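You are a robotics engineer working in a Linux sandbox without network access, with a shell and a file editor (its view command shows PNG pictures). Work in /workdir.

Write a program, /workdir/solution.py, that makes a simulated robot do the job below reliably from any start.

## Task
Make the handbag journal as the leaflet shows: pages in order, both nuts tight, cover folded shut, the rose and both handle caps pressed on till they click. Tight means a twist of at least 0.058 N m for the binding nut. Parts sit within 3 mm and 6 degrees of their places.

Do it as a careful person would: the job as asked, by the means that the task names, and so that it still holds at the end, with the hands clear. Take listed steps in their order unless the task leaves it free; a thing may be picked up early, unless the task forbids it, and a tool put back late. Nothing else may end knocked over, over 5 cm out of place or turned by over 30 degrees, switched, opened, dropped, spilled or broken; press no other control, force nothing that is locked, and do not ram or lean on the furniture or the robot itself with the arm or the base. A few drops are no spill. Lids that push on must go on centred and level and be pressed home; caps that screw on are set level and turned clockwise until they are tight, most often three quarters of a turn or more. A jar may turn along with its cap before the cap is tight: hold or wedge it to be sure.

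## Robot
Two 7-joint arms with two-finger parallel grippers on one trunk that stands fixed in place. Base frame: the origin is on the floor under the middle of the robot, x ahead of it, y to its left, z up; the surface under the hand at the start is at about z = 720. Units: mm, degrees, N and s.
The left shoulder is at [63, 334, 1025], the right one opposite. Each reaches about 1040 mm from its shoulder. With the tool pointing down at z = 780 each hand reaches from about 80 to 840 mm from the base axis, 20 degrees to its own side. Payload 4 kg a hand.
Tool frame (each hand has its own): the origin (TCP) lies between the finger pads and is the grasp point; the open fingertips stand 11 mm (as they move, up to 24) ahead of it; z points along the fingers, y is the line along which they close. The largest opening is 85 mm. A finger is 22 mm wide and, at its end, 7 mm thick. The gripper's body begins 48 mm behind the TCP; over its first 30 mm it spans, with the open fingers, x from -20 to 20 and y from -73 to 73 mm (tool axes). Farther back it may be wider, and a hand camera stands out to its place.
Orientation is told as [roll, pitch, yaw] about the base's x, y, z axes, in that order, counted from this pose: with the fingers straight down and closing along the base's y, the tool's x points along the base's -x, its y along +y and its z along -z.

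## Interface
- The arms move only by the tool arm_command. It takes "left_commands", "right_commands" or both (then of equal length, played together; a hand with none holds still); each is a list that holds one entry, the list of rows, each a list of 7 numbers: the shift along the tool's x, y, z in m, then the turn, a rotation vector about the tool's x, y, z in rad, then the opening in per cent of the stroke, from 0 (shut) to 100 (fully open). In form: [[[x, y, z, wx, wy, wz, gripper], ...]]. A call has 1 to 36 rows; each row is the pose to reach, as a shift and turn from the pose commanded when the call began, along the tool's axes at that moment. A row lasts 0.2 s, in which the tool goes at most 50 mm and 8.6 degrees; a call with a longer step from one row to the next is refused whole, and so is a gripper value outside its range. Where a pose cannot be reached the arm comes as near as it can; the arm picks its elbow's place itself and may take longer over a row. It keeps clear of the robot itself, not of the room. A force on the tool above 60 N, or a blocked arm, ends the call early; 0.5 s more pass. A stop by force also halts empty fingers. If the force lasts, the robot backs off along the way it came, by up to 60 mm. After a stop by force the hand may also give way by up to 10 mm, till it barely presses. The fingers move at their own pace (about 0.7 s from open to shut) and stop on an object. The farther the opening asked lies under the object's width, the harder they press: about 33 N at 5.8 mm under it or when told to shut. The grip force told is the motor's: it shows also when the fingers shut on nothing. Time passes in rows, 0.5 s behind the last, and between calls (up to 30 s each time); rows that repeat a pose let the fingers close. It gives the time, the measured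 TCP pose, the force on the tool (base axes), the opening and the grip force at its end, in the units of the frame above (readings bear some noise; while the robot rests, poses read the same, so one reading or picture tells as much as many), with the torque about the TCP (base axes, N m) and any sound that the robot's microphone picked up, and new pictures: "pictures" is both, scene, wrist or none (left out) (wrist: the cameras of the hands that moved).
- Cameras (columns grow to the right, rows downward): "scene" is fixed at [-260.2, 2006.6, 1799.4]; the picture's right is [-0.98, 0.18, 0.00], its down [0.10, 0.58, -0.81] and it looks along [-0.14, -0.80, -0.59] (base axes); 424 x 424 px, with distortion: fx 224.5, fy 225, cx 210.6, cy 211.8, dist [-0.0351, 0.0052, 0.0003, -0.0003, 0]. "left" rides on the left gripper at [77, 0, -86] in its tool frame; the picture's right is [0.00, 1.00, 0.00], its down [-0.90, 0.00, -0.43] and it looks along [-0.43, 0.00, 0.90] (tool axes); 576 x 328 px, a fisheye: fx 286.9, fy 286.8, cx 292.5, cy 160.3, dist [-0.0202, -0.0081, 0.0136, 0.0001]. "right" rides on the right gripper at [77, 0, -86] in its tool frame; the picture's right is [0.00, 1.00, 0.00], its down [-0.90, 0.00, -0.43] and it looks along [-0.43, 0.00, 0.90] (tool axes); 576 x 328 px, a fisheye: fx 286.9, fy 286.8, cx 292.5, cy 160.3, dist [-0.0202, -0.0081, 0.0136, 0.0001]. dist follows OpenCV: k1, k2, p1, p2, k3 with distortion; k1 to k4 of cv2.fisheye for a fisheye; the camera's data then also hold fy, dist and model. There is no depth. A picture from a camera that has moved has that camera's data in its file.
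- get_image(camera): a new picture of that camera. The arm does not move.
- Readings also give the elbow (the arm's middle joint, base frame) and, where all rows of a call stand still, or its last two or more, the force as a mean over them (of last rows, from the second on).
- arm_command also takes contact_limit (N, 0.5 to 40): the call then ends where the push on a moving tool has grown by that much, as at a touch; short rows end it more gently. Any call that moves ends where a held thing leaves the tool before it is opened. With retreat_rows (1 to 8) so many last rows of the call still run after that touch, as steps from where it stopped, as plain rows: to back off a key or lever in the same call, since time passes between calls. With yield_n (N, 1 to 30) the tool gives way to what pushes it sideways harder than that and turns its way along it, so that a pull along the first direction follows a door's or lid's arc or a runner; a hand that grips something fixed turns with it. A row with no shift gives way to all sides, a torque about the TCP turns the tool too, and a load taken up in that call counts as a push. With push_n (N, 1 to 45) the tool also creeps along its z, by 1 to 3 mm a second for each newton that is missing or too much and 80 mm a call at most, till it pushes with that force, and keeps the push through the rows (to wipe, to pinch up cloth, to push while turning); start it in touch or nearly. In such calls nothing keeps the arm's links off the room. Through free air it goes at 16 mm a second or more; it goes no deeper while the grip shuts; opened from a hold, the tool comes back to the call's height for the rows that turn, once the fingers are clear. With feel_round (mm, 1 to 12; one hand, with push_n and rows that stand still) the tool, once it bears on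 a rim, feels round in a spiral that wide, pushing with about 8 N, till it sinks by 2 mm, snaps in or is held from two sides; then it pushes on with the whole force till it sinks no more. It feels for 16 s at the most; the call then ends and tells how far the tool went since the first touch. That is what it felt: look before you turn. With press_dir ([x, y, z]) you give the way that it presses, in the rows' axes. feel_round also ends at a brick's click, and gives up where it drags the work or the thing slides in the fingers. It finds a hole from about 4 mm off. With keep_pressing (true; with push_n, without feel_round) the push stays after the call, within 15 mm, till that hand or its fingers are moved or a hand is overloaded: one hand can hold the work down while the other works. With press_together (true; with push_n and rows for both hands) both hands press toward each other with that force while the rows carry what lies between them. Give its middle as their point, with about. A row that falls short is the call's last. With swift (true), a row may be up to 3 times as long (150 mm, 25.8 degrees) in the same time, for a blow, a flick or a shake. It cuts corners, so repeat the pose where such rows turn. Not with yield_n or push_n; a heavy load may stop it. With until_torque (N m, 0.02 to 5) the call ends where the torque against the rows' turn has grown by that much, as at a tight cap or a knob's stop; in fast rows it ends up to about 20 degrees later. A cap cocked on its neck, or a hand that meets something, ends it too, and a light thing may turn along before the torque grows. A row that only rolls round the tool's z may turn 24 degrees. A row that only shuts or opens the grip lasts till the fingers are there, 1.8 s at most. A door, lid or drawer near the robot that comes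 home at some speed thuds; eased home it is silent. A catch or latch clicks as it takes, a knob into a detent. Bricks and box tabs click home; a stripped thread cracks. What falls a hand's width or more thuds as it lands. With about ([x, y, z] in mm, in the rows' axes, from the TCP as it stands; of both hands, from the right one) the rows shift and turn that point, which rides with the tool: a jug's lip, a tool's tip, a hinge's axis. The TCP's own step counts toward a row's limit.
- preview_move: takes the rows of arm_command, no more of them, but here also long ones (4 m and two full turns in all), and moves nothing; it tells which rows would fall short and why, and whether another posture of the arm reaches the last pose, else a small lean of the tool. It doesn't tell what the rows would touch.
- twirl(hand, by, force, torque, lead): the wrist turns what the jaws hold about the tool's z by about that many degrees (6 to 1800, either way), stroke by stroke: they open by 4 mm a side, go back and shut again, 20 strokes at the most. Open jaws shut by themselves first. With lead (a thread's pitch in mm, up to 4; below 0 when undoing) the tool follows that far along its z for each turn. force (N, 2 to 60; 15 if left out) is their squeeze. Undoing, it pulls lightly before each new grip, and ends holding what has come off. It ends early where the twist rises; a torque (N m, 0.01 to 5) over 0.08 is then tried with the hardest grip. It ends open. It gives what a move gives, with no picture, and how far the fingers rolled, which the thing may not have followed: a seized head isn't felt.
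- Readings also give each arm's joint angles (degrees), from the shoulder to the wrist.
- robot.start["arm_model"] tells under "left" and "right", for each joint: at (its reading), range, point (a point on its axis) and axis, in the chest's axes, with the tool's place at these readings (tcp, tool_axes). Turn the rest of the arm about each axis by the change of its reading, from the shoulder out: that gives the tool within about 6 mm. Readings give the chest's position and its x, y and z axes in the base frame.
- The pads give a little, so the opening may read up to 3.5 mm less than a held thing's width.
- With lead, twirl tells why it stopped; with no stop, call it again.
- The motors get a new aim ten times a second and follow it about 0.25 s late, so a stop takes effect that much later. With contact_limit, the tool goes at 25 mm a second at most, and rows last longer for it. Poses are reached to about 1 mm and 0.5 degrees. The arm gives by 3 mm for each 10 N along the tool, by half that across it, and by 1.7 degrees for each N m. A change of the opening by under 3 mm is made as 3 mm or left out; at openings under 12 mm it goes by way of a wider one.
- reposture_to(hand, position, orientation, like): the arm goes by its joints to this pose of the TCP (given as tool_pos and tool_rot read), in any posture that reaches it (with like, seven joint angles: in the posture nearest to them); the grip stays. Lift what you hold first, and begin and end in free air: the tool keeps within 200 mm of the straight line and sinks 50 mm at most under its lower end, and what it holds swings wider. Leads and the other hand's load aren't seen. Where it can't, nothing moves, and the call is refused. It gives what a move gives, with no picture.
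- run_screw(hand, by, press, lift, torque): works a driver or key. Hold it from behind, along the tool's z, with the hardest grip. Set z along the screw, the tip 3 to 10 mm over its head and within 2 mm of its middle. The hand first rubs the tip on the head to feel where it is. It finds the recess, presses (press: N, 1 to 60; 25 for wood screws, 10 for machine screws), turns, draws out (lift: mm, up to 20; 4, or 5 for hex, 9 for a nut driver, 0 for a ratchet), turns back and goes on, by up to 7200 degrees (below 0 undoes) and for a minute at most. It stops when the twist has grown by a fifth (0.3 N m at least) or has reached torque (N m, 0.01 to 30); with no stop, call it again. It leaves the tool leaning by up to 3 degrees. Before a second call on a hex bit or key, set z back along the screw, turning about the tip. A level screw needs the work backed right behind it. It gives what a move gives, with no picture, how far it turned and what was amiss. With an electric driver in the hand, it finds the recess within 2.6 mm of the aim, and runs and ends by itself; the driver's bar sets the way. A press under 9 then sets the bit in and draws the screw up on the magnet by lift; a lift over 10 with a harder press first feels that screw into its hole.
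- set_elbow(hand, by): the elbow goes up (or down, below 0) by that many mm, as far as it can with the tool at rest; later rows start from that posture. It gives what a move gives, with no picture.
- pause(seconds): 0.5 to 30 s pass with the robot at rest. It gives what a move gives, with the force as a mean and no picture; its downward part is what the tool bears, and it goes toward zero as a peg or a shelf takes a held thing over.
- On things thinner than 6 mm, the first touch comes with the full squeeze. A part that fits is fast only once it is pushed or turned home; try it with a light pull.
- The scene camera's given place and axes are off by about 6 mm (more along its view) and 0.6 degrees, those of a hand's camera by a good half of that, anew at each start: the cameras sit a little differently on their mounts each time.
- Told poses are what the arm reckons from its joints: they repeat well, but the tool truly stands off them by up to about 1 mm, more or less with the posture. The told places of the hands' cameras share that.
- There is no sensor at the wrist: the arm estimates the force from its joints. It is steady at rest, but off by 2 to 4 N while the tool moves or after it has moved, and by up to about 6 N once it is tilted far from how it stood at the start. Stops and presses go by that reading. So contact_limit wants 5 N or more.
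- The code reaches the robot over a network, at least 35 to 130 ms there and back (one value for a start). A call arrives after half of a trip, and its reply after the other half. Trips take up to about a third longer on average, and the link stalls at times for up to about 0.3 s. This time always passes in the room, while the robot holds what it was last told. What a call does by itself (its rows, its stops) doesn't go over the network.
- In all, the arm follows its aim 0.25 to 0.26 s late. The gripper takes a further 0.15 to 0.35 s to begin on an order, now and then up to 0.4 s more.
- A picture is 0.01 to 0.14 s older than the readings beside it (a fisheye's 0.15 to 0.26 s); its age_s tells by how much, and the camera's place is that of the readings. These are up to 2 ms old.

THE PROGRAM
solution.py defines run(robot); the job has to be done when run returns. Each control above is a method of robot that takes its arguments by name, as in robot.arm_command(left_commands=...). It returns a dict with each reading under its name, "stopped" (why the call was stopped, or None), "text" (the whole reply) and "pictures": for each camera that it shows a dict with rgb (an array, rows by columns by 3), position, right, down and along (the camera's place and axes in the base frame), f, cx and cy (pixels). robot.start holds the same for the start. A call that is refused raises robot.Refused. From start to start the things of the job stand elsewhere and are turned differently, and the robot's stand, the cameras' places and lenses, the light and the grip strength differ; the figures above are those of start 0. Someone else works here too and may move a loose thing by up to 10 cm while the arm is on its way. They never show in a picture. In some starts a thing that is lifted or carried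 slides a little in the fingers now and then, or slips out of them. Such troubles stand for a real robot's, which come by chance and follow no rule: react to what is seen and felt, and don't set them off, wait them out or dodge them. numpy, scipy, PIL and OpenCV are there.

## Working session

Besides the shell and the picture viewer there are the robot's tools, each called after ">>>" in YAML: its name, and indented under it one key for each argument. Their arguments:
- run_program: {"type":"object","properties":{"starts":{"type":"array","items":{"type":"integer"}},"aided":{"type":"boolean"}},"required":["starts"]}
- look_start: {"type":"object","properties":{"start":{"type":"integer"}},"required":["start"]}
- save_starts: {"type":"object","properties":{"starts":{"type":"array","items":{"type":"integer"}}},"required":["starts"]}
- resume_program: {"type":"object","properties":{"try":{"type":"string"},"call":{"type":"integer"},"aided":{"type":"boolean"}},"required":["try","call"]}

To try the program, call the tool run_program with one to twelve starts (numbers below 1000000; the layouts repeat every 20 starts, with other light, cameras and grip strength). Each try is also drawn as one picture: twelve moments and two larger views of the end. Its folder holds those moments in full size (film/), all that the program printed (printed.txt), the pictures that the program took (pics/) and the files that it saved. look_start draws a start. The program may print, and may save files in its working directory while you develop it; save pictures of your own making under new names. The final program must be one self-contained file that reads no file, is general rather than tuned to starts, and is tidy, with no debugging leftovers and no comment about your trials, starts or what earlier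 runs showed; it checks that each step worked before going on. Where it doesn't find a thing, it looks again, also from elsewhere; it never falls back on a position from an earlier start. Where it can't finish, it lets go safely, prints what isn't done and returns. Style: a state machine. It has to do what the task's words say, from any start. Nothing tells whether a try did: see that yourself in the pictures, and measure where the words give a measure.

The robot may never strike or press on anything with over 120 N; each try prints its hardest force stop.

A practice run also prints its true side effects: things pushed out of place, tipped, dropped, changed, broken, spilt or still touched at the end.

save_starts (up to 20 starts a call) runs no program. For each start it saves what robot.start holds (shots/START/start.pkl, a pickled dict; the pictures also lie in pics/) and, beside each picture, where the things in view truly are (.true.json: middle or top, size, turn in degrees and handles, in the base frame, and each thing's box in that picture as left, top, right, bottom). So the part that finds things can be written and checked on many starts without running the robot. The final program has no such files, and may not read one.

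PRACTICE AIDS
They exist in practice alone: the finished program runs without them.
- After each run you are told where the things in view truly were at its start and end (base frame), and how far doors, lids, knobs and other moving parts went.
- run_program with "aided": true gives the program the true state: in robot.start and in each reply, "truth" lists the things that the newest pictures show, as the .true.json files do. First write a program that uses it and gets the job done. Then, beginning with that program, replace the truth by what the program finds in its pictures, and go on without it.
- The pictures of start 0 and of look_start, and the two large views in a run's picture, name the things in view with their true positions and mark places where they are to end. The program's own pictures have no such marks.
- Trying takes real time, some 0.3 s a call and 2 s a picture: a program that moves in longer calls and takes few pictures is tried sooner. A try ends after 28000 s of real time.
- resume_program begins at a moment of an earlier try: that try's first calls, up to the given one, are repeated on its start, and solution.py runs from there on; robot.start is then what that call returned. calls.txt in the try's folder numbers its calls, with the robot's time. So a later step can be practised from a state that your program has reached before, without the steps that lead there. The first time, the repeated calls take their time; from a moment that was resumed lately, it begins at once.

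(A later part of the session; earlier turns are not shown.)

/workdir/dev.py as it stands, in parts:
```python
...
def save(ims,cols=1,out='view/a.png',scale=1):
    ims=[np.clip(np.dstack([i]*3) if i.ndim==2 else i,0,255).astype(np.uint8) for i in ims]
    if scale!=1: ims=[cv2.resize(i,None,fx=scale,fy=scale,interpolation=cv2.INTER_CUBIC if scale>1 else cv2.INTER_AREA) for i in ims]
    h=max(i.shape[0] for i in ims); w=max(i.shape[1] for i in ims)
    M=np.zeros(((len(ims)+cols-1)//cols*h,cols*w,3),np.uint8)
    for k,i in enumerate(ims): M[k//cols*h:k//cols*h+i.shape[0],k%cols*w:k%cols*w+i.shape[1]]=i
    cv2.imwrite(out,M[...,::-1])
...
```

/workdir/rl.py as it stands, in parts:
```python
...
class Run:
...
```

```bash
cd /workdir; cat src/e1_edges.py; cat lg.sh; ./lg.sh 037_start232 70 150 150
```

```text
# ---------------------------------------------------------------- outlines
# An outline is an array of points, each with its edge's direction, in a thing's own frame.
# A shape is a function that gives the outline as it is seen from an eye point in that frame.

def segment(a, b, step=3.0):
    points = np.linspace(a, b, max(2, int(norm(np.subtract(b, a)) / step)))
    return np.stack([points, np.tile(unit(np.subtract(b, a)), (len(points), 1))], 1)


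def circle(centre, radius, count=20):
    return np.array([(centre + radius * toward(angle), toward(angle + 90))
                     for angle in np.arange(count) * 360 / count])


def rectangle(length, width, corner=5.0, step=3.0):
    x, y = length / 2, width / 2
    return np.concatenate([segment((side * x, corner - y, 0), (side * x, y - corner, 0), step) for side in (1, -1)]
                          + [segment((corner - x, side * y, 0), (x - corner, side * y, 0), step) for side in (1, -1)])


def silhouette(points, eye, count):
    """The outline of the convex body that some points span."""
    local = (points - eye) @ turn(swing(UP, unit(points.mean(0) - eye + 1e-6)))
    image = np.float32(local[:, :2] / local[:, 2:] * 1000)
    hull = cv2.convexHull(image, returnPoints=False).ravel()
    hull = np.r_[hull, hull[0]]
    run = np.r_[0, np.cumsum(np.linalg.norm(np.diff(image[hull], axis=0), axis=1))]
    ends = [np.stack([np.interp((np.arange(count) + part) / count * run[-1], run, axis)
                      for axis in points[hull].T], 1) for part in (0.3, 0.7)]
    return np.stack([(ends[0] + ends[1]) / 2, unit(ends[1] - ends[0])], 1)


def turned_shape(profile, creases):
    """The shape of a round part from its profile (radius, height) and the creases on it.

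    A crease is a circle's radius and height, then the elevations of the normals on its two sides.
    """
    body = np.concatenate([circle(UP * z, radius, 48)[:, 0] for radius, z in profile])
    rings = np.concatenate([circle(UP * z, radius) for radius, z, *_ in creases])
    slopes = np.radians(np.repeat([crease[2:] for crease in creases], 20, axis=0))[..., None]
    normals = np.cross(rings[:, 1], UP)[:, None] * np.cos(slopes) + UP * np.sin(slopes)

    def shape(eye):
        return np.concatenate([silhouette(body, eye, 40), rings[(normals @ unit(eye) > 0.15).all(1)]])

    return shape


def outline_of(shape, placed, view):
    return shape(apply(inverse(placed), view.position))


def edge_marks(view, placed, outline, reach):
    """For the points of an outline, the nearest strong step of colour across it.

    Gives which points are in sight, which have such a step, its pixel and the pixel direction across it.
    """
    points = apply(placed, outline[:, 0])
    pixels = view.pixel(points)
    along = unit(view.pixel(points + 0.3 * outline[:, 1] @ placed[:3, :3].T) - pixels)
    across = along[:, ::-1] * [1, -1]
    reach = max(1.2, reach * view.focal[0] / norm(points.mean(0) - view.position))
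    offsets = np.arange(-reach - 1.5, reach + 1.6, 0.3)
    colours, seen = view.read(pixels[:, None] + across[:, None] * offsets[:, None])
    step = np.linalg.norm(ndimage.gaussian_filter1d(colours, 2.0, axis=1, order=1), axis=2) / 0.3
    crests = step * (step == ndimage.maximum_filter1d(step, 3, axis=1))
    best = np.argmax((crests * np.exp(-(offsets / reach) ** 2))[:, 4:-4], axis=1) + 4
    rows = np.arange(len(step))
    found = pixels + across * (offsets[best] + 0.3 * vertex(*(step[rows, best + k] for k in (-1, 0, 1))))[:, None]
    seen = seen[:, 3:-3].all(1)
    return seen, seen & (crests[rows, best] > 3), found, across


def fit_edges(views, placed, shape, sigma, reaches):
    """Fits a shape to the pictures; gives its pose and the share of its outline that meets an edge."""
    for reach in reaches:
        outlines = [outline_of(shape, placed, view) for view in views]
        marks = [edge_marks(view, placed, outline, reach) for view, outline in zip(views, outlines)]

        def errors(guess):
            return np.concatenate([((view.pixel(apply(guess, outline[:, 0])) - pixels) * across).sum(1)[valid]
                                   for view, outline, (_, valid, pixels, across) in zip(views, outlines, marks)])

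        if len(errors(placed)) < 8:
            return placed, 0.0
        placed = adjust(placed, errors, sigma)
    return placed, float((abs(errors(placed)) < 1.0).sum() / sum(mark[0].sum() for mark in marks))


def edge_scores(view, guess, shape, reach, step, turns=(0.0,)):
    """How well a shape meets edges at each level shift from a guess and each turn about the upright."""
    outline = outline_of(shape, guess, view)
    centre, height = guess[:3, 3], apply(guess, outline[:, 0]).mean(0)
    points, ahead = (view.on_plane(view.pixel(apply(guess, outline[:, 0] + k * outline[:, 1])), height) - centre
                     for k in (0, 0.3))
    across = np.degrees(np.arctan2(*(ahead - points).T[1::-1])) + 90
    far = int(reach / step)
    size = step * (np.ceil(np.linalg.norm(points[:, :2], axis=1).max() / step) + far + 1)
    colours, seen = view.sample(plane_grid(-size, size, -size, size, step) + [*centre[:2], height[2]])
    along_x, along_y = np.gradient(blur(colours, 0.8), axis=(0, 1))
    slopes = [np.linalg.norm(along_x * c + along_y * s, axis=2) for c, s, _ in map(toward, range(0, 180, 15))]
    edges = [np.where(seen, (slopes[k] - slopes[k - 6]) / (slopes[k] + slopes[k - 6] + 6), 0.1) for k in range(12)]
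    scores = np.zeros((len(turns), 2 * far + 1, 2 * far + 1), np.float32)
    for score, angle in zip(scores, turns):
        cells = np.round((points @ turn(UP * angle).T + size) / step).astype(int) - far
        for (i, j, _), k in zip(cells, np.round((across + angle) / 15).astype(int) % 12):
            score += edges[k][i:i + 2 * far + 1, j:j + 2 * far + 1]
    return scores / len(points)


def shifted(guess, scores, cell, step, turns=(0.0,)):
    """The pose that a cell of edge_scores stands for."""
    shift = (vec(cell[1], cell[2], 0) - vec(1, 1, 0) * (scores.shape[1] // 2)) * step
    return pose(guess[:3, 3] + shift, turn(UP * turns[cell[0]]) @ guess[:3, :3])


def locate(views, guess, shape, reach, step=0.5, turns=(0.0,)):
    """The pose near a guess at which a shape meets edges best, and its score."""
    scores = np.mean([edge_scores(view, guess, shape, reach, step, turns) for view in views], 0)
    return shifted(guess, scores, np.unravel_index(scores.argmax(), scores.shape), step, turns), float(scores.max())


def likeliest(views, guesses, shape, reach):
    """The pose near any of some guesses at which a shape meets edges best."""
    return max((locate(views, guess, shape, reach) for guess in guesses), key=lambda fit: fit[1])[0]


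# ---------------------------------------------------------------- finding the pages

PAGE_EDGE = rectangle(PAGE_WIDTH, PAGE_LENGTH)
PAGE_RINGS = np.concatenate([circle(hole, PAGE_HOLE_RADIUS) for hole in PAGE_HOLES])
PAGE_OUTLINE = np.concatenate([PAGE_EDGE, PAGE_RINGS])
PAGE_STRIP = plane_grid(13, 24, -26, 26, 1)


def fit_page(view, page, sigma=ON_LEVEL, reach=6.0, least=(0.27, 0.0)):
    """A page's pose near a guess, or None if its edges and its holes do not show at least so clearly."""
    page, _ = locate([view], page, lambda eye: PAGE_OUTLINE, reach, 0.5, np.arange(-reach, reach + 0.1, 0.75))
    page, met = fit_edges([view], page, lambda eye: PAGE_OUTLINE, sigma, (1.2, 0.8, 0.8))
    scores = [locate([view], page, lambda eye: outline, 0.5)[1] for outline in (PAGE_EDGE, PAGE_RINGS)]
    return page if met > 0.55 and np.greater(scores, least).all() else None


def page_colour(view, page):
    """The colour of a page's plain binding strip."""
    return np.median(view.sample(apply(page, PAGE_STRIP))[0], (0, 1))


def spot_pages(view, z, tilt):
    """What looks like a page near a height, tilted by up to about so much: (quality, pose, colour) for each."""
    turns, centre = np.arange(0, 180, 3.0), flat((*view.position[:2], z))
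    scores = edge_scores(view, centre, lambda eye: PAGE_EDGE, view.position[2] - z, 2.0, turns)
    pages = []
    for i, j in peaks(scores.max(0), 5, 0.3)[:25]:
        guess = shifted(centre, scores, (scores[:, i, j].argmax(), i, j), 2.0, turns)
        guess, met = fit_edges([view], guess, lambda eye: PAGE_EDGE, (30, 30, 8, tilt, tilt, 30), (3, 2, 1.5, 1.0))
        ends = locate([view], guess, lambda eye: PAGE_EDGE[abs(PAGE_EDGE[:, 1, 0]) > 0.5], 1.0, 1.0)[1]
        for page in (guess, guess @ flat((0, 0, 0), 180)):
            holes = locate([view], page, lambda eye: PAGE_RINGS, 1.5)[1]
            if min(holes, ends, met) > 0.42 and view.sample(apply(page, PAGE_STRIP))[1].all():
                pages.append((holes + ends + met, page, page_colour(view, page)))
    return pages


def distinct(finds, spacing):
    """The best of (quality, pose, ...) finds that lie closer together than a spacing."""
    kept = []
    for find in sorted(finds, key=lambda find: -find[0]):
        if all(norm((find[1] - other[1])[:2, 3]) > spacing for other in kept):
            kept.append(find)
    return kept


def tint(colour):
    """A colour's hue and strength, in a form that shade and glare change little."""
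    steps = -np.diff(colour) / np.max(colour)
    return steps * (0.5 + norm(steps)) / (0.05 + norm(steps))


def name_colours(colours, known, names):
    """Shares out the names among some colours by the known ones: {name: index of the colour}."""
    cost = [[norm(tint(colour) - tint(known[name])) ** 2 for colour in colours] for name in names]
    return {names[row]: column for row, column in zip(*linear_sum_assignment(np.reshape(cost, (len(names), -1))))}

#!/bin/bash
# lg.sh run from to
awk -v a=$2 -v b=$3 '{n=substr($1,2)+0} n>=a && n<=b' runs/$1/log.txt | grep -v " pick \| foot " | sed -e 's/ q \[.*//' -e 's/-> None (/(/' -e 's/\], /] /g' -e 's/, /,/g' -e 's/  */ /g' | cut -c1-${4:-200}
[71 150s] fit_cover V71 ([549.7,59.7,734.7] 90.2,0.0) -> ([549.1,59.3,734.7] 90.2,0.0)
[71 150s] fit_page V71 ([549.0,80.3,740.7] 90.2,0.0) -> ([549.4,80.3,741.4] 89.9,0.6)
[71 150s] == STACK_PAGES real 168
[74 155s] fit_page V74 ([384.0,265.2,737.4] 90.1,0.0) -> ([384.0,265.3,737.0] 90.1,0.5)
[76 158s] left touch ([344.0,265.3,761.1] 0.1,180.0) ([344.0,265.3,749.2] 0.1,180.0) -> False ([344.6,265.3,749.6] 0.5,179.9) w 66.4 F [1.5,1.4,-3.1]
[78 161s] left grip 52.0 ([344.4,265.1,751.8] 0.5,179.9) w 53.7 F [2.8,0.4,-1.7]
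[81 167s] ! arm_command stopped in row 4 (left hand): the held thing left the tool; the commanded pose is now the measured one
[81 167s] XX Trouble the left arm stopped: stopped in row 4 (left hand): the held thing left the tool; the commanded pose is now the measured one
[82 169s] left grip 57.6 ([509.8,81.3,797.2] 1.0,179.6) w 57.5 F [0.6,1.4,-2.3]
[83 170s] == STACK_PAGES real 185
[84 172s] spot_pages V84 -> [[2.62,([383.6,-11.4,733.9] 89.7,1.0),[249.16,249.85,234.1]]]
[84 172s] spot_pages V84 -> [[2.62,([390.1,-9.3,742.1] 90.2,1.3),[249.08,249.87,234.08]]]
[84 172s] spot_pages V84 -> [[2.58,([398.7,-6.7,752.8] 90.8,4.0),[249.01,249.76,234.01]]]
[85 178s] spot_pages V85 -> [[2.53,([385.0,-9.8,738.6] 90.6,2.0),[243.45,244.11,226.84]] [2.56,([384.4,173.2,738.1] 90.1,0.3),[233.79,168.72,186.63]]]
[85 178s] spot_pages V85 -> [[2.53,([385.0,-9.8,738.6] 90.6,2.0),[243.46,244.11,226.84]] [2.56,([384.4,173.2,738.1] 90.1,0.3),[233.79,168.72,186.63]]]
[85 178s] spot_pages V85 -> []
[86 186s] spot_pages V86 -> [[2.61,([385.2,-12.1,738.4] 90.1,0.7),[242.03,242.84,227.26]] [2.57,([384.5,172.6,736.7] 89.9,0.7),[227.26,162.57,179.95]]
[86 186s] spot_pages V86 -> [[2.61,([385.2,-12.1,738.4] 90.1,0.7),[242.03,242.84,227.26]] [2.58,([384.5,172.6,736.7] 89.9,0.6),[227.26,162.57,179.98]]
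[86 186s] spot_pages V86 -> [[2.0,([385.0,-11.6,750.9] 90.1,16.3),[242.18,242.94,227.61]]]
[87 192s] spot_pages V87 -> []
[87 192s] spot_pages V87 -> []
[87 192s] spot_pages V87 -> []
[88 198s] spot_pages V88 -> [[2.6,([385.5,-10.7,739.1] 90.2,1.0),[250.74,251.52,235.53]] [2.53,([384.9,172.6,737.9] 90.1,0.2),[233.38,167.42,185.69]]]
[88 198s] spot_pages V88 -> [[2.6,([385.5,-10.7,739.1] 90.2,1.0),[250.74,251.52,235.53]] [2.53,([384.9,172.6,737.9] 90.1,0.2),[233.38,167.45,185.69]]]
[88 198s] spot_pages V88 -> []
[89 205s] spot_pages V89 -> [[2.09,([387.8,-13.2,738.5] 90.1,0.4),[238.94,239.82,224.54]]]
[89 205s] spot_pages V89 -> [[2.09,([388.4,-13.5,739.2] 90.1,0.5),[239.05,239.9,224.56]]]
[89 205s] spot_pages V89 -> []
[90 211s] spot_pages V90 -> [[2.23,([385.2,-11.1,734.7] 90.2,1.8),[245.05,245.52,229.04]]]
[90 211s] spot_pages V90 -> [[2.1,([385.7,-15.2,741.0] 90.2,0.5),[245.14,245.68,229.33]]]
[90 211s] spot_pages V90 -> []
[91 219s] spot_pages V91 -> []
[91 219s] spot_pages V91 -> []
[91 219s] spot_pages V91 -> []
[92 225s] spot_pages V92 -> [[2.49,([384.4,175.8,738.9] 90.9,1.9),[254.95,193.81,214.4]]]
[92 225s] spot_pages V92 -> [[2.49,([384.4,175.8,738.9] 90.9,1.9),[254.95,193.8,214.4]]]
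[92 225s] spot_pages V92 -> []
[92 225s] XX Trouble the green page was not found
[92 225s] == STACK_PAGES real 261
[94 235s] fit_cover V94 ([549.1,59.3,734.7] 90.2,0.0) -> ([549.1,59.4,734.7] 90.2,0.0)
[94 235s] fit_page V94 ([549.0,80.4,743.7] 90.2,0.0) -> ([548.3,78.2,745.5] 88.3,3.5)
[94 235s] == STACK_PAGES real 266
[97 239s] fit_page V97 ([384.8,-9.5,739.0] 90.2,0.0) -> ([384.9,-12.3,737.5] 90.0,0.7)
[99 243s] left touch ([344.9,-12.3,761.6] -0.0,180.0) ([344.9,-12.3,749.7] -0.0,180.0) -> False ([344.7,-12.8,749.4] -0.4,179.8) w 66.4 F [1.8,1.5,-2.
[101 245s] left grip 52.0 ([344.8,-12.6,752.6] -0.4,179.6) w 53.7 F [0.9,0.9,-2.7]
[104 249s] likeliest ['V104'] -> ([549.5,79.8,781.7] 90.0,0.1)
[104 249s] fit_page V104 ([549.5,79.8,781.7] 90.0,0.1) -> ([549.1,79.6,781.3] 90.3,0.3)
[104 249s] fit_cover V104 ([549.1,59.4,734.7] 90.2,0.0) -> ([549.2,59.5,734.7] 90.2,0.0)
[105 252s] ! arm_command stopped in row 3 (left hand): the held thing left the tool; the commanded pose is now the measured one
[105 252s] XX Trouble the left arm stopped: stopped in row 3 (left hand): the held thing left the tool; the commanded pose is now the measured one
[106 253s] left grip 58.1 ([509.6,79.7,781.3] -0.6,179.1) w 58.1 F [1.1,1.3,-2.8]
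[107 254s] == STACK_PAGES real 296
[108 256s] spot_pages V108 -> []
[108 256s] spot_pages V108 -> [[2.29,([560.6,66.7,751.9] -107.4,18.0),[204.59,204.85,187.85]]]
[108 256s] spot_pages V108 -> [[2.4,([560.3,66.9,753.2] -107.0,18.5),[204.64,204.91,187.87]]]
[109 263s] fit_page V109 ([560.3,66.9,753.2] -107.0,18.5) -> ([560.1,65.9,752.9] -107.3,20.9)
[111 267s] left touch ([521.6,71.0,779.8] -15.2,159.1) ([521.6,71.0,768.0] -15.2,159.1) -> False ([520.7,71.1,767.6] -15.4,158.9) w 65.9 F [1.6,2.2,-2
[113 269s] left grip 52.0 ([521.4,70.9,771.5] -15.1,159.0) w 53.7 F [1.0,1.1,0.4]
[115 272s] ! arm_command stopped in row 5 (left hand): the held thing left the tool; the commanded pose is now the measured one
[115 272s] XX Trouble the left arm stopped: stopped in row 5 (left hand): the held thing left the tool; the commanded pose is now the measured one
[116 272s] left grip 57.3 ([532.9,72.5,810.0] -43.7,162.3) w 57.5 F [1.3,2.1,-1.2]
[117 274s] == STACK_PAGES real 326
[118 276s] spot_pages V118 -> [[2.17,([387.7,172.3,739.0] 90.4,0.4),[227.3,163.28,181.9]]]
[118 276s] spot_pages V118 -> [[2.13,([556.0,71.5,749.0] -117.0,10.2),[201.11,201.26,184.09]] [2.17,([387.8,172.3,739.1] 90.3,0.4),[227.3,163.33,181.9
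[118 276s] spot_pages V118 -> [[2.42,([555.9,70.8,755.2] -118.3,17.1),[201.49,201.8,184.53]] [2.17,([387.8,172.3,739.1] 90.4,0.4),[227.3,163.28,181.9]
[119 283s] spot_pages V119 -> [[2.52,([384.8,172.7,738.2] 90.0,1.2),[254.66,201.08,222.19]]]
[119 283s] spot_pages V119 -> [[2.52,([384.8,172.7,738.2] 90.0,1.2),[254.66,201.08,222.19]]]
[119 283s] spot_pages V119 -> []
[120 290s] spot_pages V120 -> [[2.49,([384.9,172.4,736.8] 90.0,0.5),[239.92,170.96,188.6]]]
[120 290s] spot_pages V120 -> [[2.49,([384.9,172.4,736.8] 90.0,0.5),[239.92,170.96,188.6]]]
[120 290s] spot_pages V120 -> []
[121 297s] spot_pages V121 -> []
[121 297s] spot_pages V121 -> []
[121 297s] spot_pages V121 -> [[2.14,([556.1,73.3,758.1] -113.9,13.5),[223.72,223.84,204.54]]]
[122 303s] spot_pages V122 -> [[2.5,([385.2,172.6,737.6] 90.1,0.5),[225.72,162.35,180.22]]]
[122 303s] spot_pages V122 -> [[2.5,([385.2,172.6,737.6] 90.1,0.5),[225.71,162.35,180.22]]]
[122 303s] spot_pages V122 -> []
[123 310s] spot_pages V123 -> []
[123 310s] spot_pages V123 -> []
[123 310s] spot_pages V123 -> []
[124 315s] spot_pages V124 -> []
[124 315s] spot_pages V124 -> []
[124 315s] spot_pages V124 -> []
[125 323s] spot_pages V125 -> []
[125 323s] spot_pages V125 -> []
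[125 323s] spot_pages V125 -> []
[126 328s] spot_pages V126 -> [[2.55,([384.6,175.1,737.6] 90.7,1.9),[253.84,185.37,205.09]]]
[126 328s] spot_pages V126 -> [[2.55,([384.6,175.1,737.6] 90.7,1.9),[253.84,185.37,205.09]]]
[126 328s] spot_pages V126 -> []
[126 328s] XX Trouble the cream page was not found
[126 328s] == STACK_PAGES real 396
[128 336s] fit_cover V128 ([549.2,59.5,734.7] 90.2,0.0) -> ([549.0,60.1,734.7] 89.8,0.0)
[128 336s] fit_page V128 ([549.1,81.1,746.7] 89.8,0.0) -> None
[131 340s] fit_cover V131 ([549.0,60.1,734.7] 89.8,0.0) -> ([549.4,60.1,734.7] 89.8,0.0)
[131 340s] fit_page V131 ([549.5,81.1,746.7] 89.8,0.0) -> None
[131 340s] XX Trouble the cream page does not lie on the stack
[132 341s] left grip 91.3 ([530.1,120.6,795.3] -65.0,179.8) w 85.3 F [1.6,1.0,-2.4]
[133 343s] == STACK_PAGES real 405
[134 345s] spot_pages V134 -> [[2.14,([388.1,172.2,739.4] 90.5,0.4),[251.32,181.1,200.83]] [2.12,([556.2,71.6,749.4] -117.1,10.6),[223.31,223.01,204.0
[134 345s] spot_pages V134 -> [[2.06,([556.2,71.9,748.0] -116.4,6.8),[223.35,222.97,204.08]] [2.14,([388.1,172.1,739.4] 90.5,0.4),[251.32,181.12,200.8
[134 345s] spot_pages V134 -> [[2.41,([556.1,71.0,755.1] -118.4,17.1),[223.93,223.28,204.56]] [2.14,([388.2,172.1,739.4] 90.5,0.4),[251.32,181.12,200.
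[135 352s] spot_pages V135 -> [[2.5,([384.8,173.1,737.8] 90.1,0.7),[252.8,184.77,203.99]]]
[135 352s] spot_pages V135 -> [[2.5,([384.8,173.1,737.8] 90.1,0.7),[252.8,184.75,203.99]]]
[135 352s] spot_pages V135 -> []
[136 358s] spot_pages V136 -> [[2.47,([384.4,172.4,737.1] 89.9,0.4),[235.31,167.41,185.0]]]
[136 358s] spot_pages V136 -> [[2.47,([384.4,172.4,737.1] 89.9,0.4),[235.31,167.41,185.0]]]
[136 358s] spot_pages V136 -> []
[137 364s] spot_pages V137 -> []
[137 364s] spot_pages V137 -> []
[137 364s] spot_pages V137 -> [[1.86,([556.3,73.7,759.0] -113.4,12.4),[206.8,206.72,188.89]]]
[138 370s] spot_pages V138 -> [[2.54,([384.5,172.5,737.6] 90.1,0.6),[234.82,169.79,188.32]]]
[138 370s] spot_pages V138 -> [[2.54,([384.5,172.5,737.6] 90.1,0.6),[234.82,169.83,188.32]]]
[138 370s] spot_pages V138 -> []
[139 377s] spot_pages V139 -> []
[139 377s] spot_pages V139 -> []
[139 377s] spot_pages V139 -> []
[140 383s] spot_pages V140 -> []
[140 383s] spot_pages V140 -> []
[140 383s] spot_pages V140 -> []
[141 391s] spot_pages V141 -> []
[141 391s] spot_pages V141 -> []
[141 391s] spot_pages V141 -> []
[142 396s] spot_pages V142 -> [[2.47,([384.2,174.9,737.8] 90.7,1.9),[254.1,184.78,204.67]]]
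[142 396s] spot_pages V142 -> [[2.47,([384.2,174.9,737.8] 90.7,1.9),[254.1,184.78,204.67]]]
[142 396s] spot_pages V142 -> []
[142 396s] XX Trouble the cream page was not found
[142 396s] == STACK_PAGES real 470
[144 404s] fit_cover V144 ([549.4,60.1,734.7] 89.8,0.0) -> ([549.1,60.0,734.7] 89.8,0.0)
[144 404s] fit_page V144 ([549.2,81.0,746.7] 89.8,0.0) -> None
[147 408s] fit_cover V147 ([549.1,60.0,734.7] 89.8,0.0) -> ([549.0,60.2,734.7] 89.8,0.0)
[147 408s] fit_page V147 ([549.1,81.2,746.7] 89.8,0.0) -> None
[147 408s] XX Trouble the cream page does not lie on the stack
[148 408s] ! get_image taken
[149 408s] ! get_image taken
```

```bash
cd /workdir; cat rl.py | head -60; cat dev.py | head -60; python -c "
from rl import *
from dev import *
R=Run('037_start232')
ims=[R(n).rgb if hasattr(R(n),'rgb') else None for n in (84,94,108,128)]
print([type(i) for i in ims])
print(dir(R(84)))
"
```

```text
from dev import *
import pickle
class Run:
    def __init__(s,name):
        s.dir=f'runs/{name}'; d=pickle.load(open(s.dir+'/snaps.pkl','rb')); s.snaps=d['snaps']; s.pics={}
        fs=glob.glob(s.dir+'/pics/*t.png'); ps=np.array([json.load(open(f[:-4]+'.json'))['position'] for f in fs]); ns=np.array([int(f.split('/')[-1].split('_')[0]) for f in fs])
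        for n,h,c,w,*pos in d['pics']:
            s.pics[n]=(fs[np.argmin(np.linalg.norm(ps-pos[0],axis=1)+abs(ns-n)*1e-5)],c,w,*pos[1:])
    def __call__(s,n): return load(*s.pics[n])
    def snap(s,n): return pickle.loads(s.snaps[max(k for k in s.snaps if k<=n)][1])
def crop(v,point,*sets,r=40,scale=5):
    c=v.pixel(point).round().astype(int); c=np.clip(c,[r,r],[576-r,328-r])
    return overlay(v,*sets,scale=scale,crop=(c[0]-r,c[1]-r,c[0]+r,c[1]+r))
def ol(v,shape,p): return apply(p,outline_of(shape,p,v)[:,0])
import glob,json,time,sys
exec(''.join(open(f).read() for f in sorted(glob.glob('/workdir/src/[a-e]*.py'))))
np.set_printoptions(suppress=True,linewidth=200,precision=2)
import pickle,re,functools
def campose(d):
    l,_,r=np.linalg.svd([d["right"],d["down"],d["along"]]); return pose(d["position"],(l@r).T)
@functools.lru_cache(None)
def offset(s,h):
    st=pickle.load(open(f'shots/{s}/start.pkl','rb'))
    return (campose(st['pictures'][h])@inverse(CAMERA_MOUNT))[:3,3]-st[h+'_tool_pos']
def load(f,corr=np.zeros(7),width=85.,hand=None):
    d=json.load(open(f[:-4]+'.json')); d['rgb']=cv2.imread(f)[...,::-1].copy()
    if hand is None:
        hand=campose(d)@inverse(CAMERA_MOUNT); m=re.search(r'(?:start|shots/)(\d+)',f)
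        if m and int(m[1])<20: hand=moved(hand,-offset(int(m[1]),f[:-4].split('_')[-1]))
    return View(d,hand,width,corr)
def save(ims,cols=1,out='view/a.png',scale=1):
    ims=[np.clip(np.dstack([i]*3) if i.ndim==2 else i,0,255).astype(np.uint8) for i in ims]
    if scale!=1: ims=[cv2.resize(i,None,fx=scale,fy=scale,interpolation=cv2.INTER_CUBIC if scale>1 else cv2.INTER_AREA) for i in ims]
    h=max(i.shape[0] for i in ims); w=max(i.shape[1] for i in ims)
    M=np.zeros(((len(ims)+cols-1)//cols*h,cols*w,3),np.uint8)
    for k,i in enumerate(ims): M[k//cols*h:k//cols*h+i.shape[0],k%cols*w:k%cols*w+i.shape[1]]=i
    cv2.imwrite(out,M[...,::-1])
def P(m): return None if m is None else (m[:3,3].round(2).tolist(),round(yaw_of(m),2),round(tilt_of(m),2))
def overlay(v,*sets,scale=3,crop=None):
    im=cv2.resize(np.clip(v.rgb,0,255).astype(np.uint8),None,fx=scale,fy=scale,interpolation=cv2.INTER_CUBIC)
    for pts,col in zip(sets,((255,0,0),(0,0,255),(0,200,0),(255,0,255),(0,255,255))):
        for q in v.pixel(np.asarray(pts).reshape(-1,3)): cv2.circle(im,tuple(int(round(x)) for x in (q+.5)*scale-.5),1,col,-1)
    if crop is not None: im=im[crop[1]*scale:crop[3]*scale,crop[0]*scale:crop[2]*scale]
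    return im
def pics(run,hand): return sorted(glob.glob(f'runs/{run}/pics/*{hand}.png'))
def toolpose(v): return v.hand
[<class 'numpy.ndarray'>, <class 'numpy.ndarray'>, <class 'numpy.ndarray'>, <class 'numpy.ndarray'>]
['__class__', '__delattr__', '__dict__', '__dir__', '__doc__', '__eq__', '__firstlineno__', '__format__', '__ge__', '__getattribute__', '__getstate__', '__gt__', '__hash__', '__init__', '__init_subclass__', '__le__', '__lt__', '__module__', '__ne__', '__new__', '__reduce__', '__reduce_ex__', '__repr__', '__setattr__', '__sizeof__', '__static_attributes__', '__str__', '__subclasshook__', '__weakref__', '_stretch', 'centre', 'correct', 'dist', 'focal', 'frame', 'free', 'hand', 'on_plane', 'overhead', 'picture', 'pixel', 'position', 'ray', 'read', 'rgb', 'sample', 'width']
```

```bash
cd /workdir; python -c "
from rl import *
R=Run('037_start232')
save([R(n).rgb for n in (84,94,108,128)],cols=2,scale=1.4)
"
```

```text
(no output)
```

View /workdir/view/a.png

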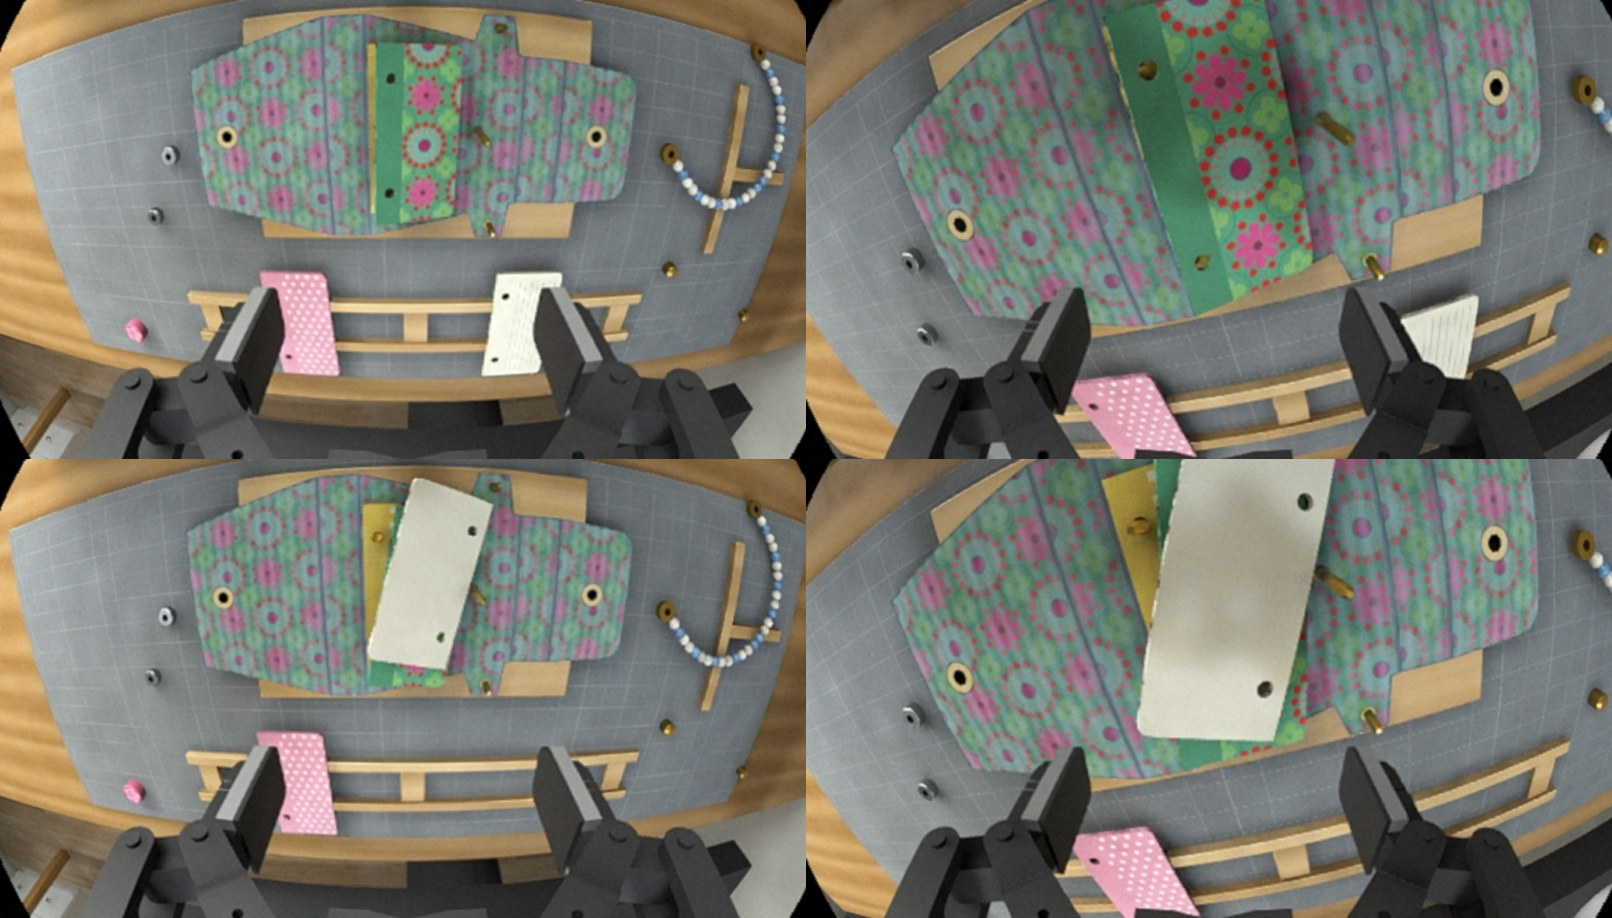

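```bash
cd /workdir; ./lg.sh 037_start251 455 520 190; cat t_drops.py
```

```text
[456 1002s] right grip 0 ([355.3,-440.6,753.0] 44.9,179.8) w 12.8 F [-0.3,-3.5,0.8]
[459 1010s] fit_held V459 cap ([627.3,-156.9,785.7] -12.4,0.3) -> ([628.0,-156.1,785.7] -12.4,0.3)
[459 1010s] fit_bag V459 ([557.0,-125.2,735.1] 92.6,0.0) -> ([557.4,-124.9,735.1] 92.7,0.0)
[461 1014s] right touch ([630.1,-156.4,779.0] 167.6,179.8) ([630.1,-156.4,767.5] 167.6,179.8) -> False ([630.9,-155.4,769.3] 167.5,179.7) w 12.8 F [-1.0,-2.5,2.4]
[462 1016s] right push 12 ([631.2,-155.4,769.0] 167.5,179.8) w 12.8 F [-2.8,-3.8,11.8]
[463 1019s] ! arm_command heard: snap
[463 1019s] right push 19 ([631.8,-155.4,767.4] 167.6,179.8) w 12.8 F [-6.5,-5.0,19.6]
[464 1021s] right push 3 ([631.9,-155.4,767.5] 167.6,179.9) w 12.8 F [0.4,-1.2,1.8]
[465 1022s] right grip 18.8 ([632.1,-154.3,768.0] 167.6,179.8) w 18.5 F [0.2,-1.8,2.8]
[466 1023s] == PRESS_CAPS real 2274
[468 1029s] leads cap V468 [(0.87,318,-392)]
[469 1031s] leads cap V469 [(0.87,318,-392)]
[470 1034s] leads cap V470 [(0.87,318,-392),(0.69,320,-379)]
[471 1036s] leads cap V471 [(0.87,318,-392),(0.69,320,-379)]
[472 1040s] leads cap V472 [(0.87,318,-392),(0.69,320,-379)]
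[473 1042s] leads cap V473 [(0.87,318,-392),(0.69,320,-379)]
[478 1053s] fit_part ['V475','V478'] cap [313.29,-392.37,732.0] -> [([320.1,-391.9,726.4] -77.7,86.8),0.32]
[484 1066s] fit_part ['V475','V478','V481','V484'] cap [313.29,-392.37,732.0] -> [([320.0,-392.1,726.1] 44.2,87.0),0.33]
[484 1066s] weakest_side ['V475','V478','V481','V484'] -> 0.31
[487 1075s] locate ['V487'] ([320.0,-392.1,726.1] 44.2,87.0) -> [([320.5,-391.8,726.1] 44.2,87.0),0.26]
[487 1075s] fit_edges ['V487','V475','V478','V481','V484'] -> [([320.1,-392.0,726.1] 44.2,87.0),0.86]
[490 1080s] right touch ([314.1,-392.2,758.9] -177.5,180.0) ([314.1,-392.2,744.2] -177.5,180.0) -> True ([315.3,-392.0,749.7] -177.4,179.9) w 28.8 F [-0.1,-2.9,1.7]
[492 1082s] right grip 0 ([315.3,-392.0,750.7] -177.4,179.6) w 12.0 F [-0.4,-2.8,1.7]
[494 1086s] ! arm_command stopped in row 12 (right hand): the held thing left the tool; the commanded pose is now the measured one
[494 1086s] XX Trouble the right arm stopped: stopped in row 12 (right hand): the held thing left the tool; the commanded pose is now the measured one
[495 1087s] ! arm_command heard: thud,thud
[495 1087s] right grip 6.0 ([332.1,-399.9,799.3] -97.8,166.7) w 6.0 F [1.5,0.4,0.8]
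[496 1089s] == PRESS_CAPS real 2340
[498 1092s] leads cap V498 [(0.69,320,-379)]
[500 1097s] leads cap V500 [(0.69,320,-379)]
[501 1098s] leads cap V501 [(0.69,320,-379)]
[502 1101s] leads cap V502 [(0.69,320,-379)]
[503 1104s] leads cap V503 [(0.69,320,-379)]
[504 1106s] leads cap V504 [(0.69,320,-379)]
[505 1109s] leads cap V505 [(0.69,320,-379),(0.42,399,-105),(0.34,370,-110),(0.02,402,288)]
[506 1111s] leads cap V506 [(0.69,320,-379),(0.42,399,-105),(0.34,370,-110),(0.02,402,288)]
[508 1116s] leads cap V508 [(0.42,399,-105),(0.34,370,-110),(0.29,321,-411),(0.02,402,288)]
[511 1121s] leads cap V511 [(0.34,370,-110),(0.29,321,-411),(0.02,402,288)]
[514 1124s] leads cap V514 [(0.29,321,-411),(0.02,402,288)]
[514 1124s] XX Trouble no loose cap was found
[515 1124s] right grip 91.2 ([324.7,-98.1,796.1] -14.9,179.9) w 85.2 F [1.4,-2.4,1.8]
[516 1126s] == PRESS_CAPS real 2367
[517 1128s] leads cap V517 [(0.29,321,-411),(0.02,402,288)]
[518 1130s] leads cap V518 [(0.29,321,-411),(0.02,402,288)]
[519 1132s] leads cap V519 [(0.29,321,-411),(0.02,402,288)]
[520 1136s] leads cap V520 [(0.29,321,-411),(0.02,402,288)]
import glob,re
for d in sorted(glob.glob('runs/03[234]*')):
    try: L=open(d+'/log.txt').read().split('\n')
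    except: continue
    for i,l in enumerate(L):
        if 'XX' in l and 'left the tool' in l:
            st=[x for x in L[:i] if '== ' in x][-1].split()[3]
            pick=[x for x in L[:i] if ' grip ' in x][-1]; g=[x for x in L[i:] if ' grip ' in x][0]
            p=lambda x: re.search(r'None \(\[(.*?)\]',x)[1]
            t=lambda x: int(x.split()[1][:-2])
            nxt=[x for x in L[i:] if 'weakest' in x and float(x.split()[-1])>0.2]
            f=''
            if st in('SET_NUTS','PRESS_ROSE','PRESS_CAPS','MAKE_ROOM') and nxt:
                k=L.index(nxt[0]); f=re.search(r'-> \[\((.*?)\)',L[k-1])[1]+' after %ds'%(t(nxt[0])-t(l))
            print(d[-3:],st,'pick',p(pick),'| stop',p(g),'dt',t(l)-t(pick),'thud'*('thud' in L[i-1]),'|',f)
```

```bash
cd /workdir; cat src/e2_parts.py
```

```text
# ---------------------------------------------------------------- finding nuts, rose and caps

def ring_mask(inner, outer, sector=None):
    """Weights for the mean over a ring of 1 mm cells, or over a sixth of it."""
    cells = plane_grid(-22, 22, -22, 22, 1)
    radius = np.linalg.norm(cells, axis=2)
    mask = np.clip(outer + 0.5 - radius, 0, 1) * np.clip(radius - inner + 0.5, 0, 1)
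    if sector is not None:
        mask *= np.degrees(np.arctan2(cells[..., 1], cells[..., 0])) % 360 // 60 == sector
    return mask / mask.sum()


def standout(image, core, inner, outer, spared=0):
    """How far a disc rises over the sectors of a ring round it, but for the highest few."""
    around = np.sort([correlate(image, ring_mask(inner, outer, k)) for k in range(6)], 0)
    return correlate(image, ring_mask(-1, core)) - around[-1 - spared]


def nut_clue(colours):
    """High at a grey thing with a dark hole, or, as a nut on its rim shows none, with edges all by itself."""
    body, light = correlate(colours, ring_mask(3.5, 6.5)), np.log(colours.sum(2) + 30)
    grey = np.ptp(body, axis=2) < 0.3 * (body.max(2) + 20)
    edges = np.linalg.norm(np.gradient(blur(light, 0.8)), axis=0)
    return np.maximum(standout(-light, 1.6, 4, 6), 5 * standout(edges, 7, 13, 19, 1)) * grey


def rose_clue(colours):
    pink = np.maximum(colours @ np.float32([1, -2, 1]), 0) / (colours.sum(2) + 60)
    return 10 * standout(pink, 12, 17, 21, 1) * (correlate(warmth(colours), ring_mask(-1, 11)) < 0.22)


def goldness(colours):
    return (colours[..., 1] - colours[..., 2]) / (colours[..., 1:].sum(-1) + 30)


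def cap_clue(colours):
    return 3 * standout(goldness(colours), 5, 10, 14, 1)


class Kind:
    """A kind of round part. Its frame: origin in the middle of its foot, z along its axis."""

    def __init__(self, name, profile, creases, clue, gold, clearance, squeeze):
        self.name, self.profile, self.clue, self.gold = name, np.array(profile, float), clue, gold
        self.clearance, self.squeeze = clearance, squeeze
        self.radius, self.height = self.profile.max(0)
        self.shape, self.rim = turned_shape(profile, creases), creases[0][1]

    def middle(self, part):
        return apply(part, UP * self.height / 2)

    def lying(self, middle, tilt, direction):
        return pose(middle, turn(toward(direction + 90) * tilt)) @ pose(-UP * self.height / 2)

    def flipped(self, part):
        """The part turned over, with its foot where its top rim was."""
        return part @ pose(UP * self.rim, turn((180, 0, 0)))

    def suits(self, views, point):
        """Whether the pictures show this kind's colour at a point."""
        colours = [view.sample(point + plane_grid(-4, 4, -4, 4, 1) @ view.frame[:3, :3].T)[0] for view in views]
        return self.gold[0] < np.median(goldness(np.array(colours))) < self.gold[1]

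    def lowest(self, part):
        """The height of the part's lowest point."""
        tilt = np.radians(tilt_of(part))
        return part[2, 3] + (self.profile @ (-np.sin(tilt), np.cos(tilt))).min()

    def hold(self, pitch, offset):
        """The tool's pose in the part's frame: pitched about the closing line, and offset from the axis."""
        slope = np.sin(np.radians(pitch))
        tip = vec(offset, 0, max(self.clearance - offset * slope, 1.2 + 11 * abs(slope)))
        return pose(tip, tool(0, (0, pitch, 0))) @ pose(-UP * finger_reach(2 * self.radius))


NUT = Kind("nut", [(6.2, 0), (7, 0.8), (7, 7.2), (6.2, 8)], [(2.5, 8, 90, 90), (2.5, 0, -90, -90)], nut_clue,
           gold=(-0.15, 0.15), clearance=1.5, squeeze=11)
ROSE = Kind("rose", [(11.9, 0), (11.9, 10.2), (11.2, 11)], [(1.6, 11, 90, 90), (2.5, 0, -90, -90)], rose_clue,
            gold=(-0.3, 0.1), clearance=2.5, squeeze=0)
CAP = Kind("cap", [(6.5, 0), (6.5, 10.2), (4.8, 11.1), (2.5, 11.8), (0.5, 12)],
           [(6.5, 10.2, 0, 60), (6.5, 0, 0, -90), (2.5, 0, -90, -90)], cap_clue,
           gold=(0.23, 1), clearance=3.0, squeeze=0)

# How a part may lie: its axis's tilt and that tilt's direction. It stands, lies on its side, or leans on something.
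ROUGH_STANCES = [(0, 0)] + [(90, direction) for direction in range(0, 180, 45)]
STANCES = ([(0, 0)], [(90, direction) for direction in range(0, 360, 15)],
           [(tilt, direction) for tilt in (22, 42, 66) for direction in range(0, 360, 30)])


def spot_parts(view, kind):
    """Places in a picture that may hold a part of a kind: (quality, pose) for each."""
    grid, colours, seen = view.overhead(BOARD_Z + 6, 1.0, 1.2)
    clue = kind.clue(colours) * ndimage.binary_erosion(seen, iterations=8)
    return [(clue[cell], pose(grid[cell])) for cell in peaks(clue, 8, 0.15)[:40] if kind.suits([view], grid[cell])]


def hole_in_foot(views, part):
    """Above 0 where the pictures show a dark hole in a part's foot, below 0 where they show none."""
    cells = plane_grid(-5, 5, -5, 5, 0.5)
    radius, depths = np.linalg.norm(cells, axis=2), []
    for view in views:
        colours, seen = view.sample(apply(part, cells))
        if unit(apply(inverse(part), view.position))[2] < -0.3 and seen.all():
            light = np.log(colours.sum(2) + 30)
            depths.append(np.median(light[(radius > 3.3) & (radius < 5)]) - np.percentile(light[radius < 2.5], 25))
    return np.mean(depths) - 0.3 if depths else 0.0


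def fit_part(views, kind, point):
    """A part's pose near a point of the first picture, however it lies, and how well it matches."""
    def search(middles, stances, reach):
        guesses = [kind.lying(middle, *stance) for middle in middles for stance in stances]
        return likeliest(views, guesses, kind.shape, reach)

    def refine(part):
        part, _ = fit_edges(views, part, kind.shape, (5, 5, 3, *[0 if level(part) else 5] * 3), (1.2, 0.8))
        return part, locate(views, part, kind.shape, 0.5)[1]

    def level(part):
        return abs(part[2, 2]) > 0.999

    def merit(fit):
        part, score = fit
        end = 0 if kind is NUT else hole_in_foot(views, part) - hole_in_foot(views, kind.flipped(part))
        return score + 0.04 * (level(part) or abs(part[2, 2]) < 0.15) + 0.15 * end

    ray = [views[0].on_plane(views[0].pixel(point), UP * z) for z in range(724, 776, 3)]
    middle = kind.middle(search(ray, ROUGH_STANCES + [(45, direction) for direction in range(0, 360, 90)], 9))
    parts = [search([middle + UP * rise for rise in (-3, -1.5, 0, 1.5, 3)], stances, 3) for stances in STANCES]
    part, score = max((refine(end) for part in parts for end in (part, kind.flipped(part))), key=merit)
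    return kind.flipped(part) if kind is NUT and part[2, 2] < 0 else part, score      # a nut's ends are alike


def weakest_side(views, kind, part):
    """How well the worst quarter of a part's silhouette meets edges; a mere corner of something lacks one."""
    return np.median([min(locate([view], part, lambda eye: kind.shape(eye)[k:k + 10], 0.5)[1] for k in (0, 10, 20, 30))
                      for view in views])


def fit_held(view, kind, part):
    """A held part's pose near a guess, or None. The pads centre it, but it may sit anywhere along them."""
    across = view.hand[:3, 1]

    def centred(guess):
        return moved(guess, across * np.dot(view.hand[:3, 3] - guess[:3, 3], across))

    guesses = [moved(centred(part), np.cross(across, UP) * shift) for shift in np.arange(-4, 4.1, 0.25)]
    part = max(guesses, key=lambda guess: locate([view], guess, kind.shape, 0, 0.25)[1])
    part, met = fit_edges([view], part, kind.shape, (1, 1, 0, 0, 0, 0), (0.6,))
    return centred(part) if met > 0.6 else None


def nut_on_post(view, post):
    """The height over a post's base at which a picture shows a nut's foot, or None if it shows no nut."""
    score, height = max((locate([view], pose(post + UP * z), NUT.shape, 0.5)[1], z) for z in np.arange(12, 25, 0.25))
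    return height if score > 0.3 else None


def cap_on_pin(view, pin):
    """Whether a slanting picture shows a cap's dome over a pin's base."""
    def dome(eye):
        outline = CAP.shape(eye)
        return outline[outline[:, 0, 2] > 10]

    return locate([view], pose(pin + UP * CAP_HOME), dome, 2)[1] > 0.26


def clutter(view, z):
    """Where a level plane shows edges, or is out of sight: its points, and a value from 0 to 1 for each."""
    grid, colours, seen = view.overhead(z, 1.0, 0.8)
    slopes = np.linalg.norm(np.gradient(blur(np.log(colours + 20), 1.5), axis=(0, 1)), axis=(0, 3))
    return grid, np.where(seen, np.clip(slopes / 0.08 - 0.4, 0, 1), 0.3)


def obstacles(view, point):
    """The clutter round a point. Edges may be shadows, so a hue unlike that of the ground there counts for more."""
    grid, busy = clutter(view, point[2])
    distance = np.linalg.norm(grid - point, axis=2)
    colours = blur(view.sample(grid)[0], 1)
    hues = np.dstack([warmth(colours), redness(colours)])
    unlike = np.linalg.norm(hues - np.median(hues[(distance > 9) & (distance < 22)], 0), axis=2)
    return grid[distance < 45], (0.2 * busy + np.clip(unlike / 0.1 - 0.3, 0, 0.7))[distance < 45]
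```

```bash
cd /workdir; sed -i "s#runs/03\[234\]\*#runs/03[2347]*#" t_drops.py; python t_drops.py | cut -c1-190; ls -d runs/03[2347]* | wc -l
```

```text
200 STACK_PAGES pick 393.6, -39.6, 752.3 | stop 393.7, -39.6, 810.5 dt 1  | 
203 STACK_PAGES pick 297.0, 118.1, 752.2 | stop 365.3, 116.2, 810.0 dt 2  | 
207 PRESS_CAPS pick 242.8, -133.6, 746.5 | stop 314.1, -125.8, 807.4 dt 3  | 
211 PRESS_CAPS pick 315.0, -393.2, 751.1 | stop 372.5, -401.2, 759.7 dt 12  | 
231 PRESS_ROSE pick 377.9, 250.7, 752.9 | stop 442.4, 107.0, 823.6 dt 4 thud | 
234 STACK_PAGES pick 375.5, 238.7, 752.4 | stop 375.1, 238.3, 810.7 dt 1  | 
234 STACK_PAGES pick 373.8, 237.1, 752.5 | stop 541.9, 150.1, 810.1 dt 4  | 
234 SET_NUTS pick 541.0, 425.1, 751.4 | stop 540.2, 425.1, 800.8 dt 1  | [540.4, 424.5, 726.2], 0.0, 0.0 after 11s
234 LAY_HANDLE pick 624.8, -80.6, 754.6 | stop 625.6, -80.6, 835.5 dt 1  | 
234 LAY_HANDLE pick 640.6, -79.7, 755.3 | stop 641.0, -79.0, 831.4 dt 2  | 
238 STACK_PAGES pick 439.6, 29.9, 752.1 | stop 599.7, 24.3, 779.5 dt 7  | 
232 STACK_PAGES pick 344.4, 265.1, 751.8 | stop 509.8, 81.3, 797.2 dt 6  | 
232 STACK_PAGES pick 344.8, -12.6, 752.6 | stop 509.6, 79.7, 781.3 dt 7  | 
232 STACK_PAGES pick 521.4, 70.9, 771.5 | stop 532.9, 72.5, 810.0 dt 3  | 
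239 LAY_HANDLE pick 585.6, -268.3, 758.0 | stop 585.1, -267.9, 835.0 dt 2  | 
251 PRESS_CAPS pick 315.3, -392.0, 750.7 | stop 332.1, -399.9, 799.3 dt 4  | 
48
```

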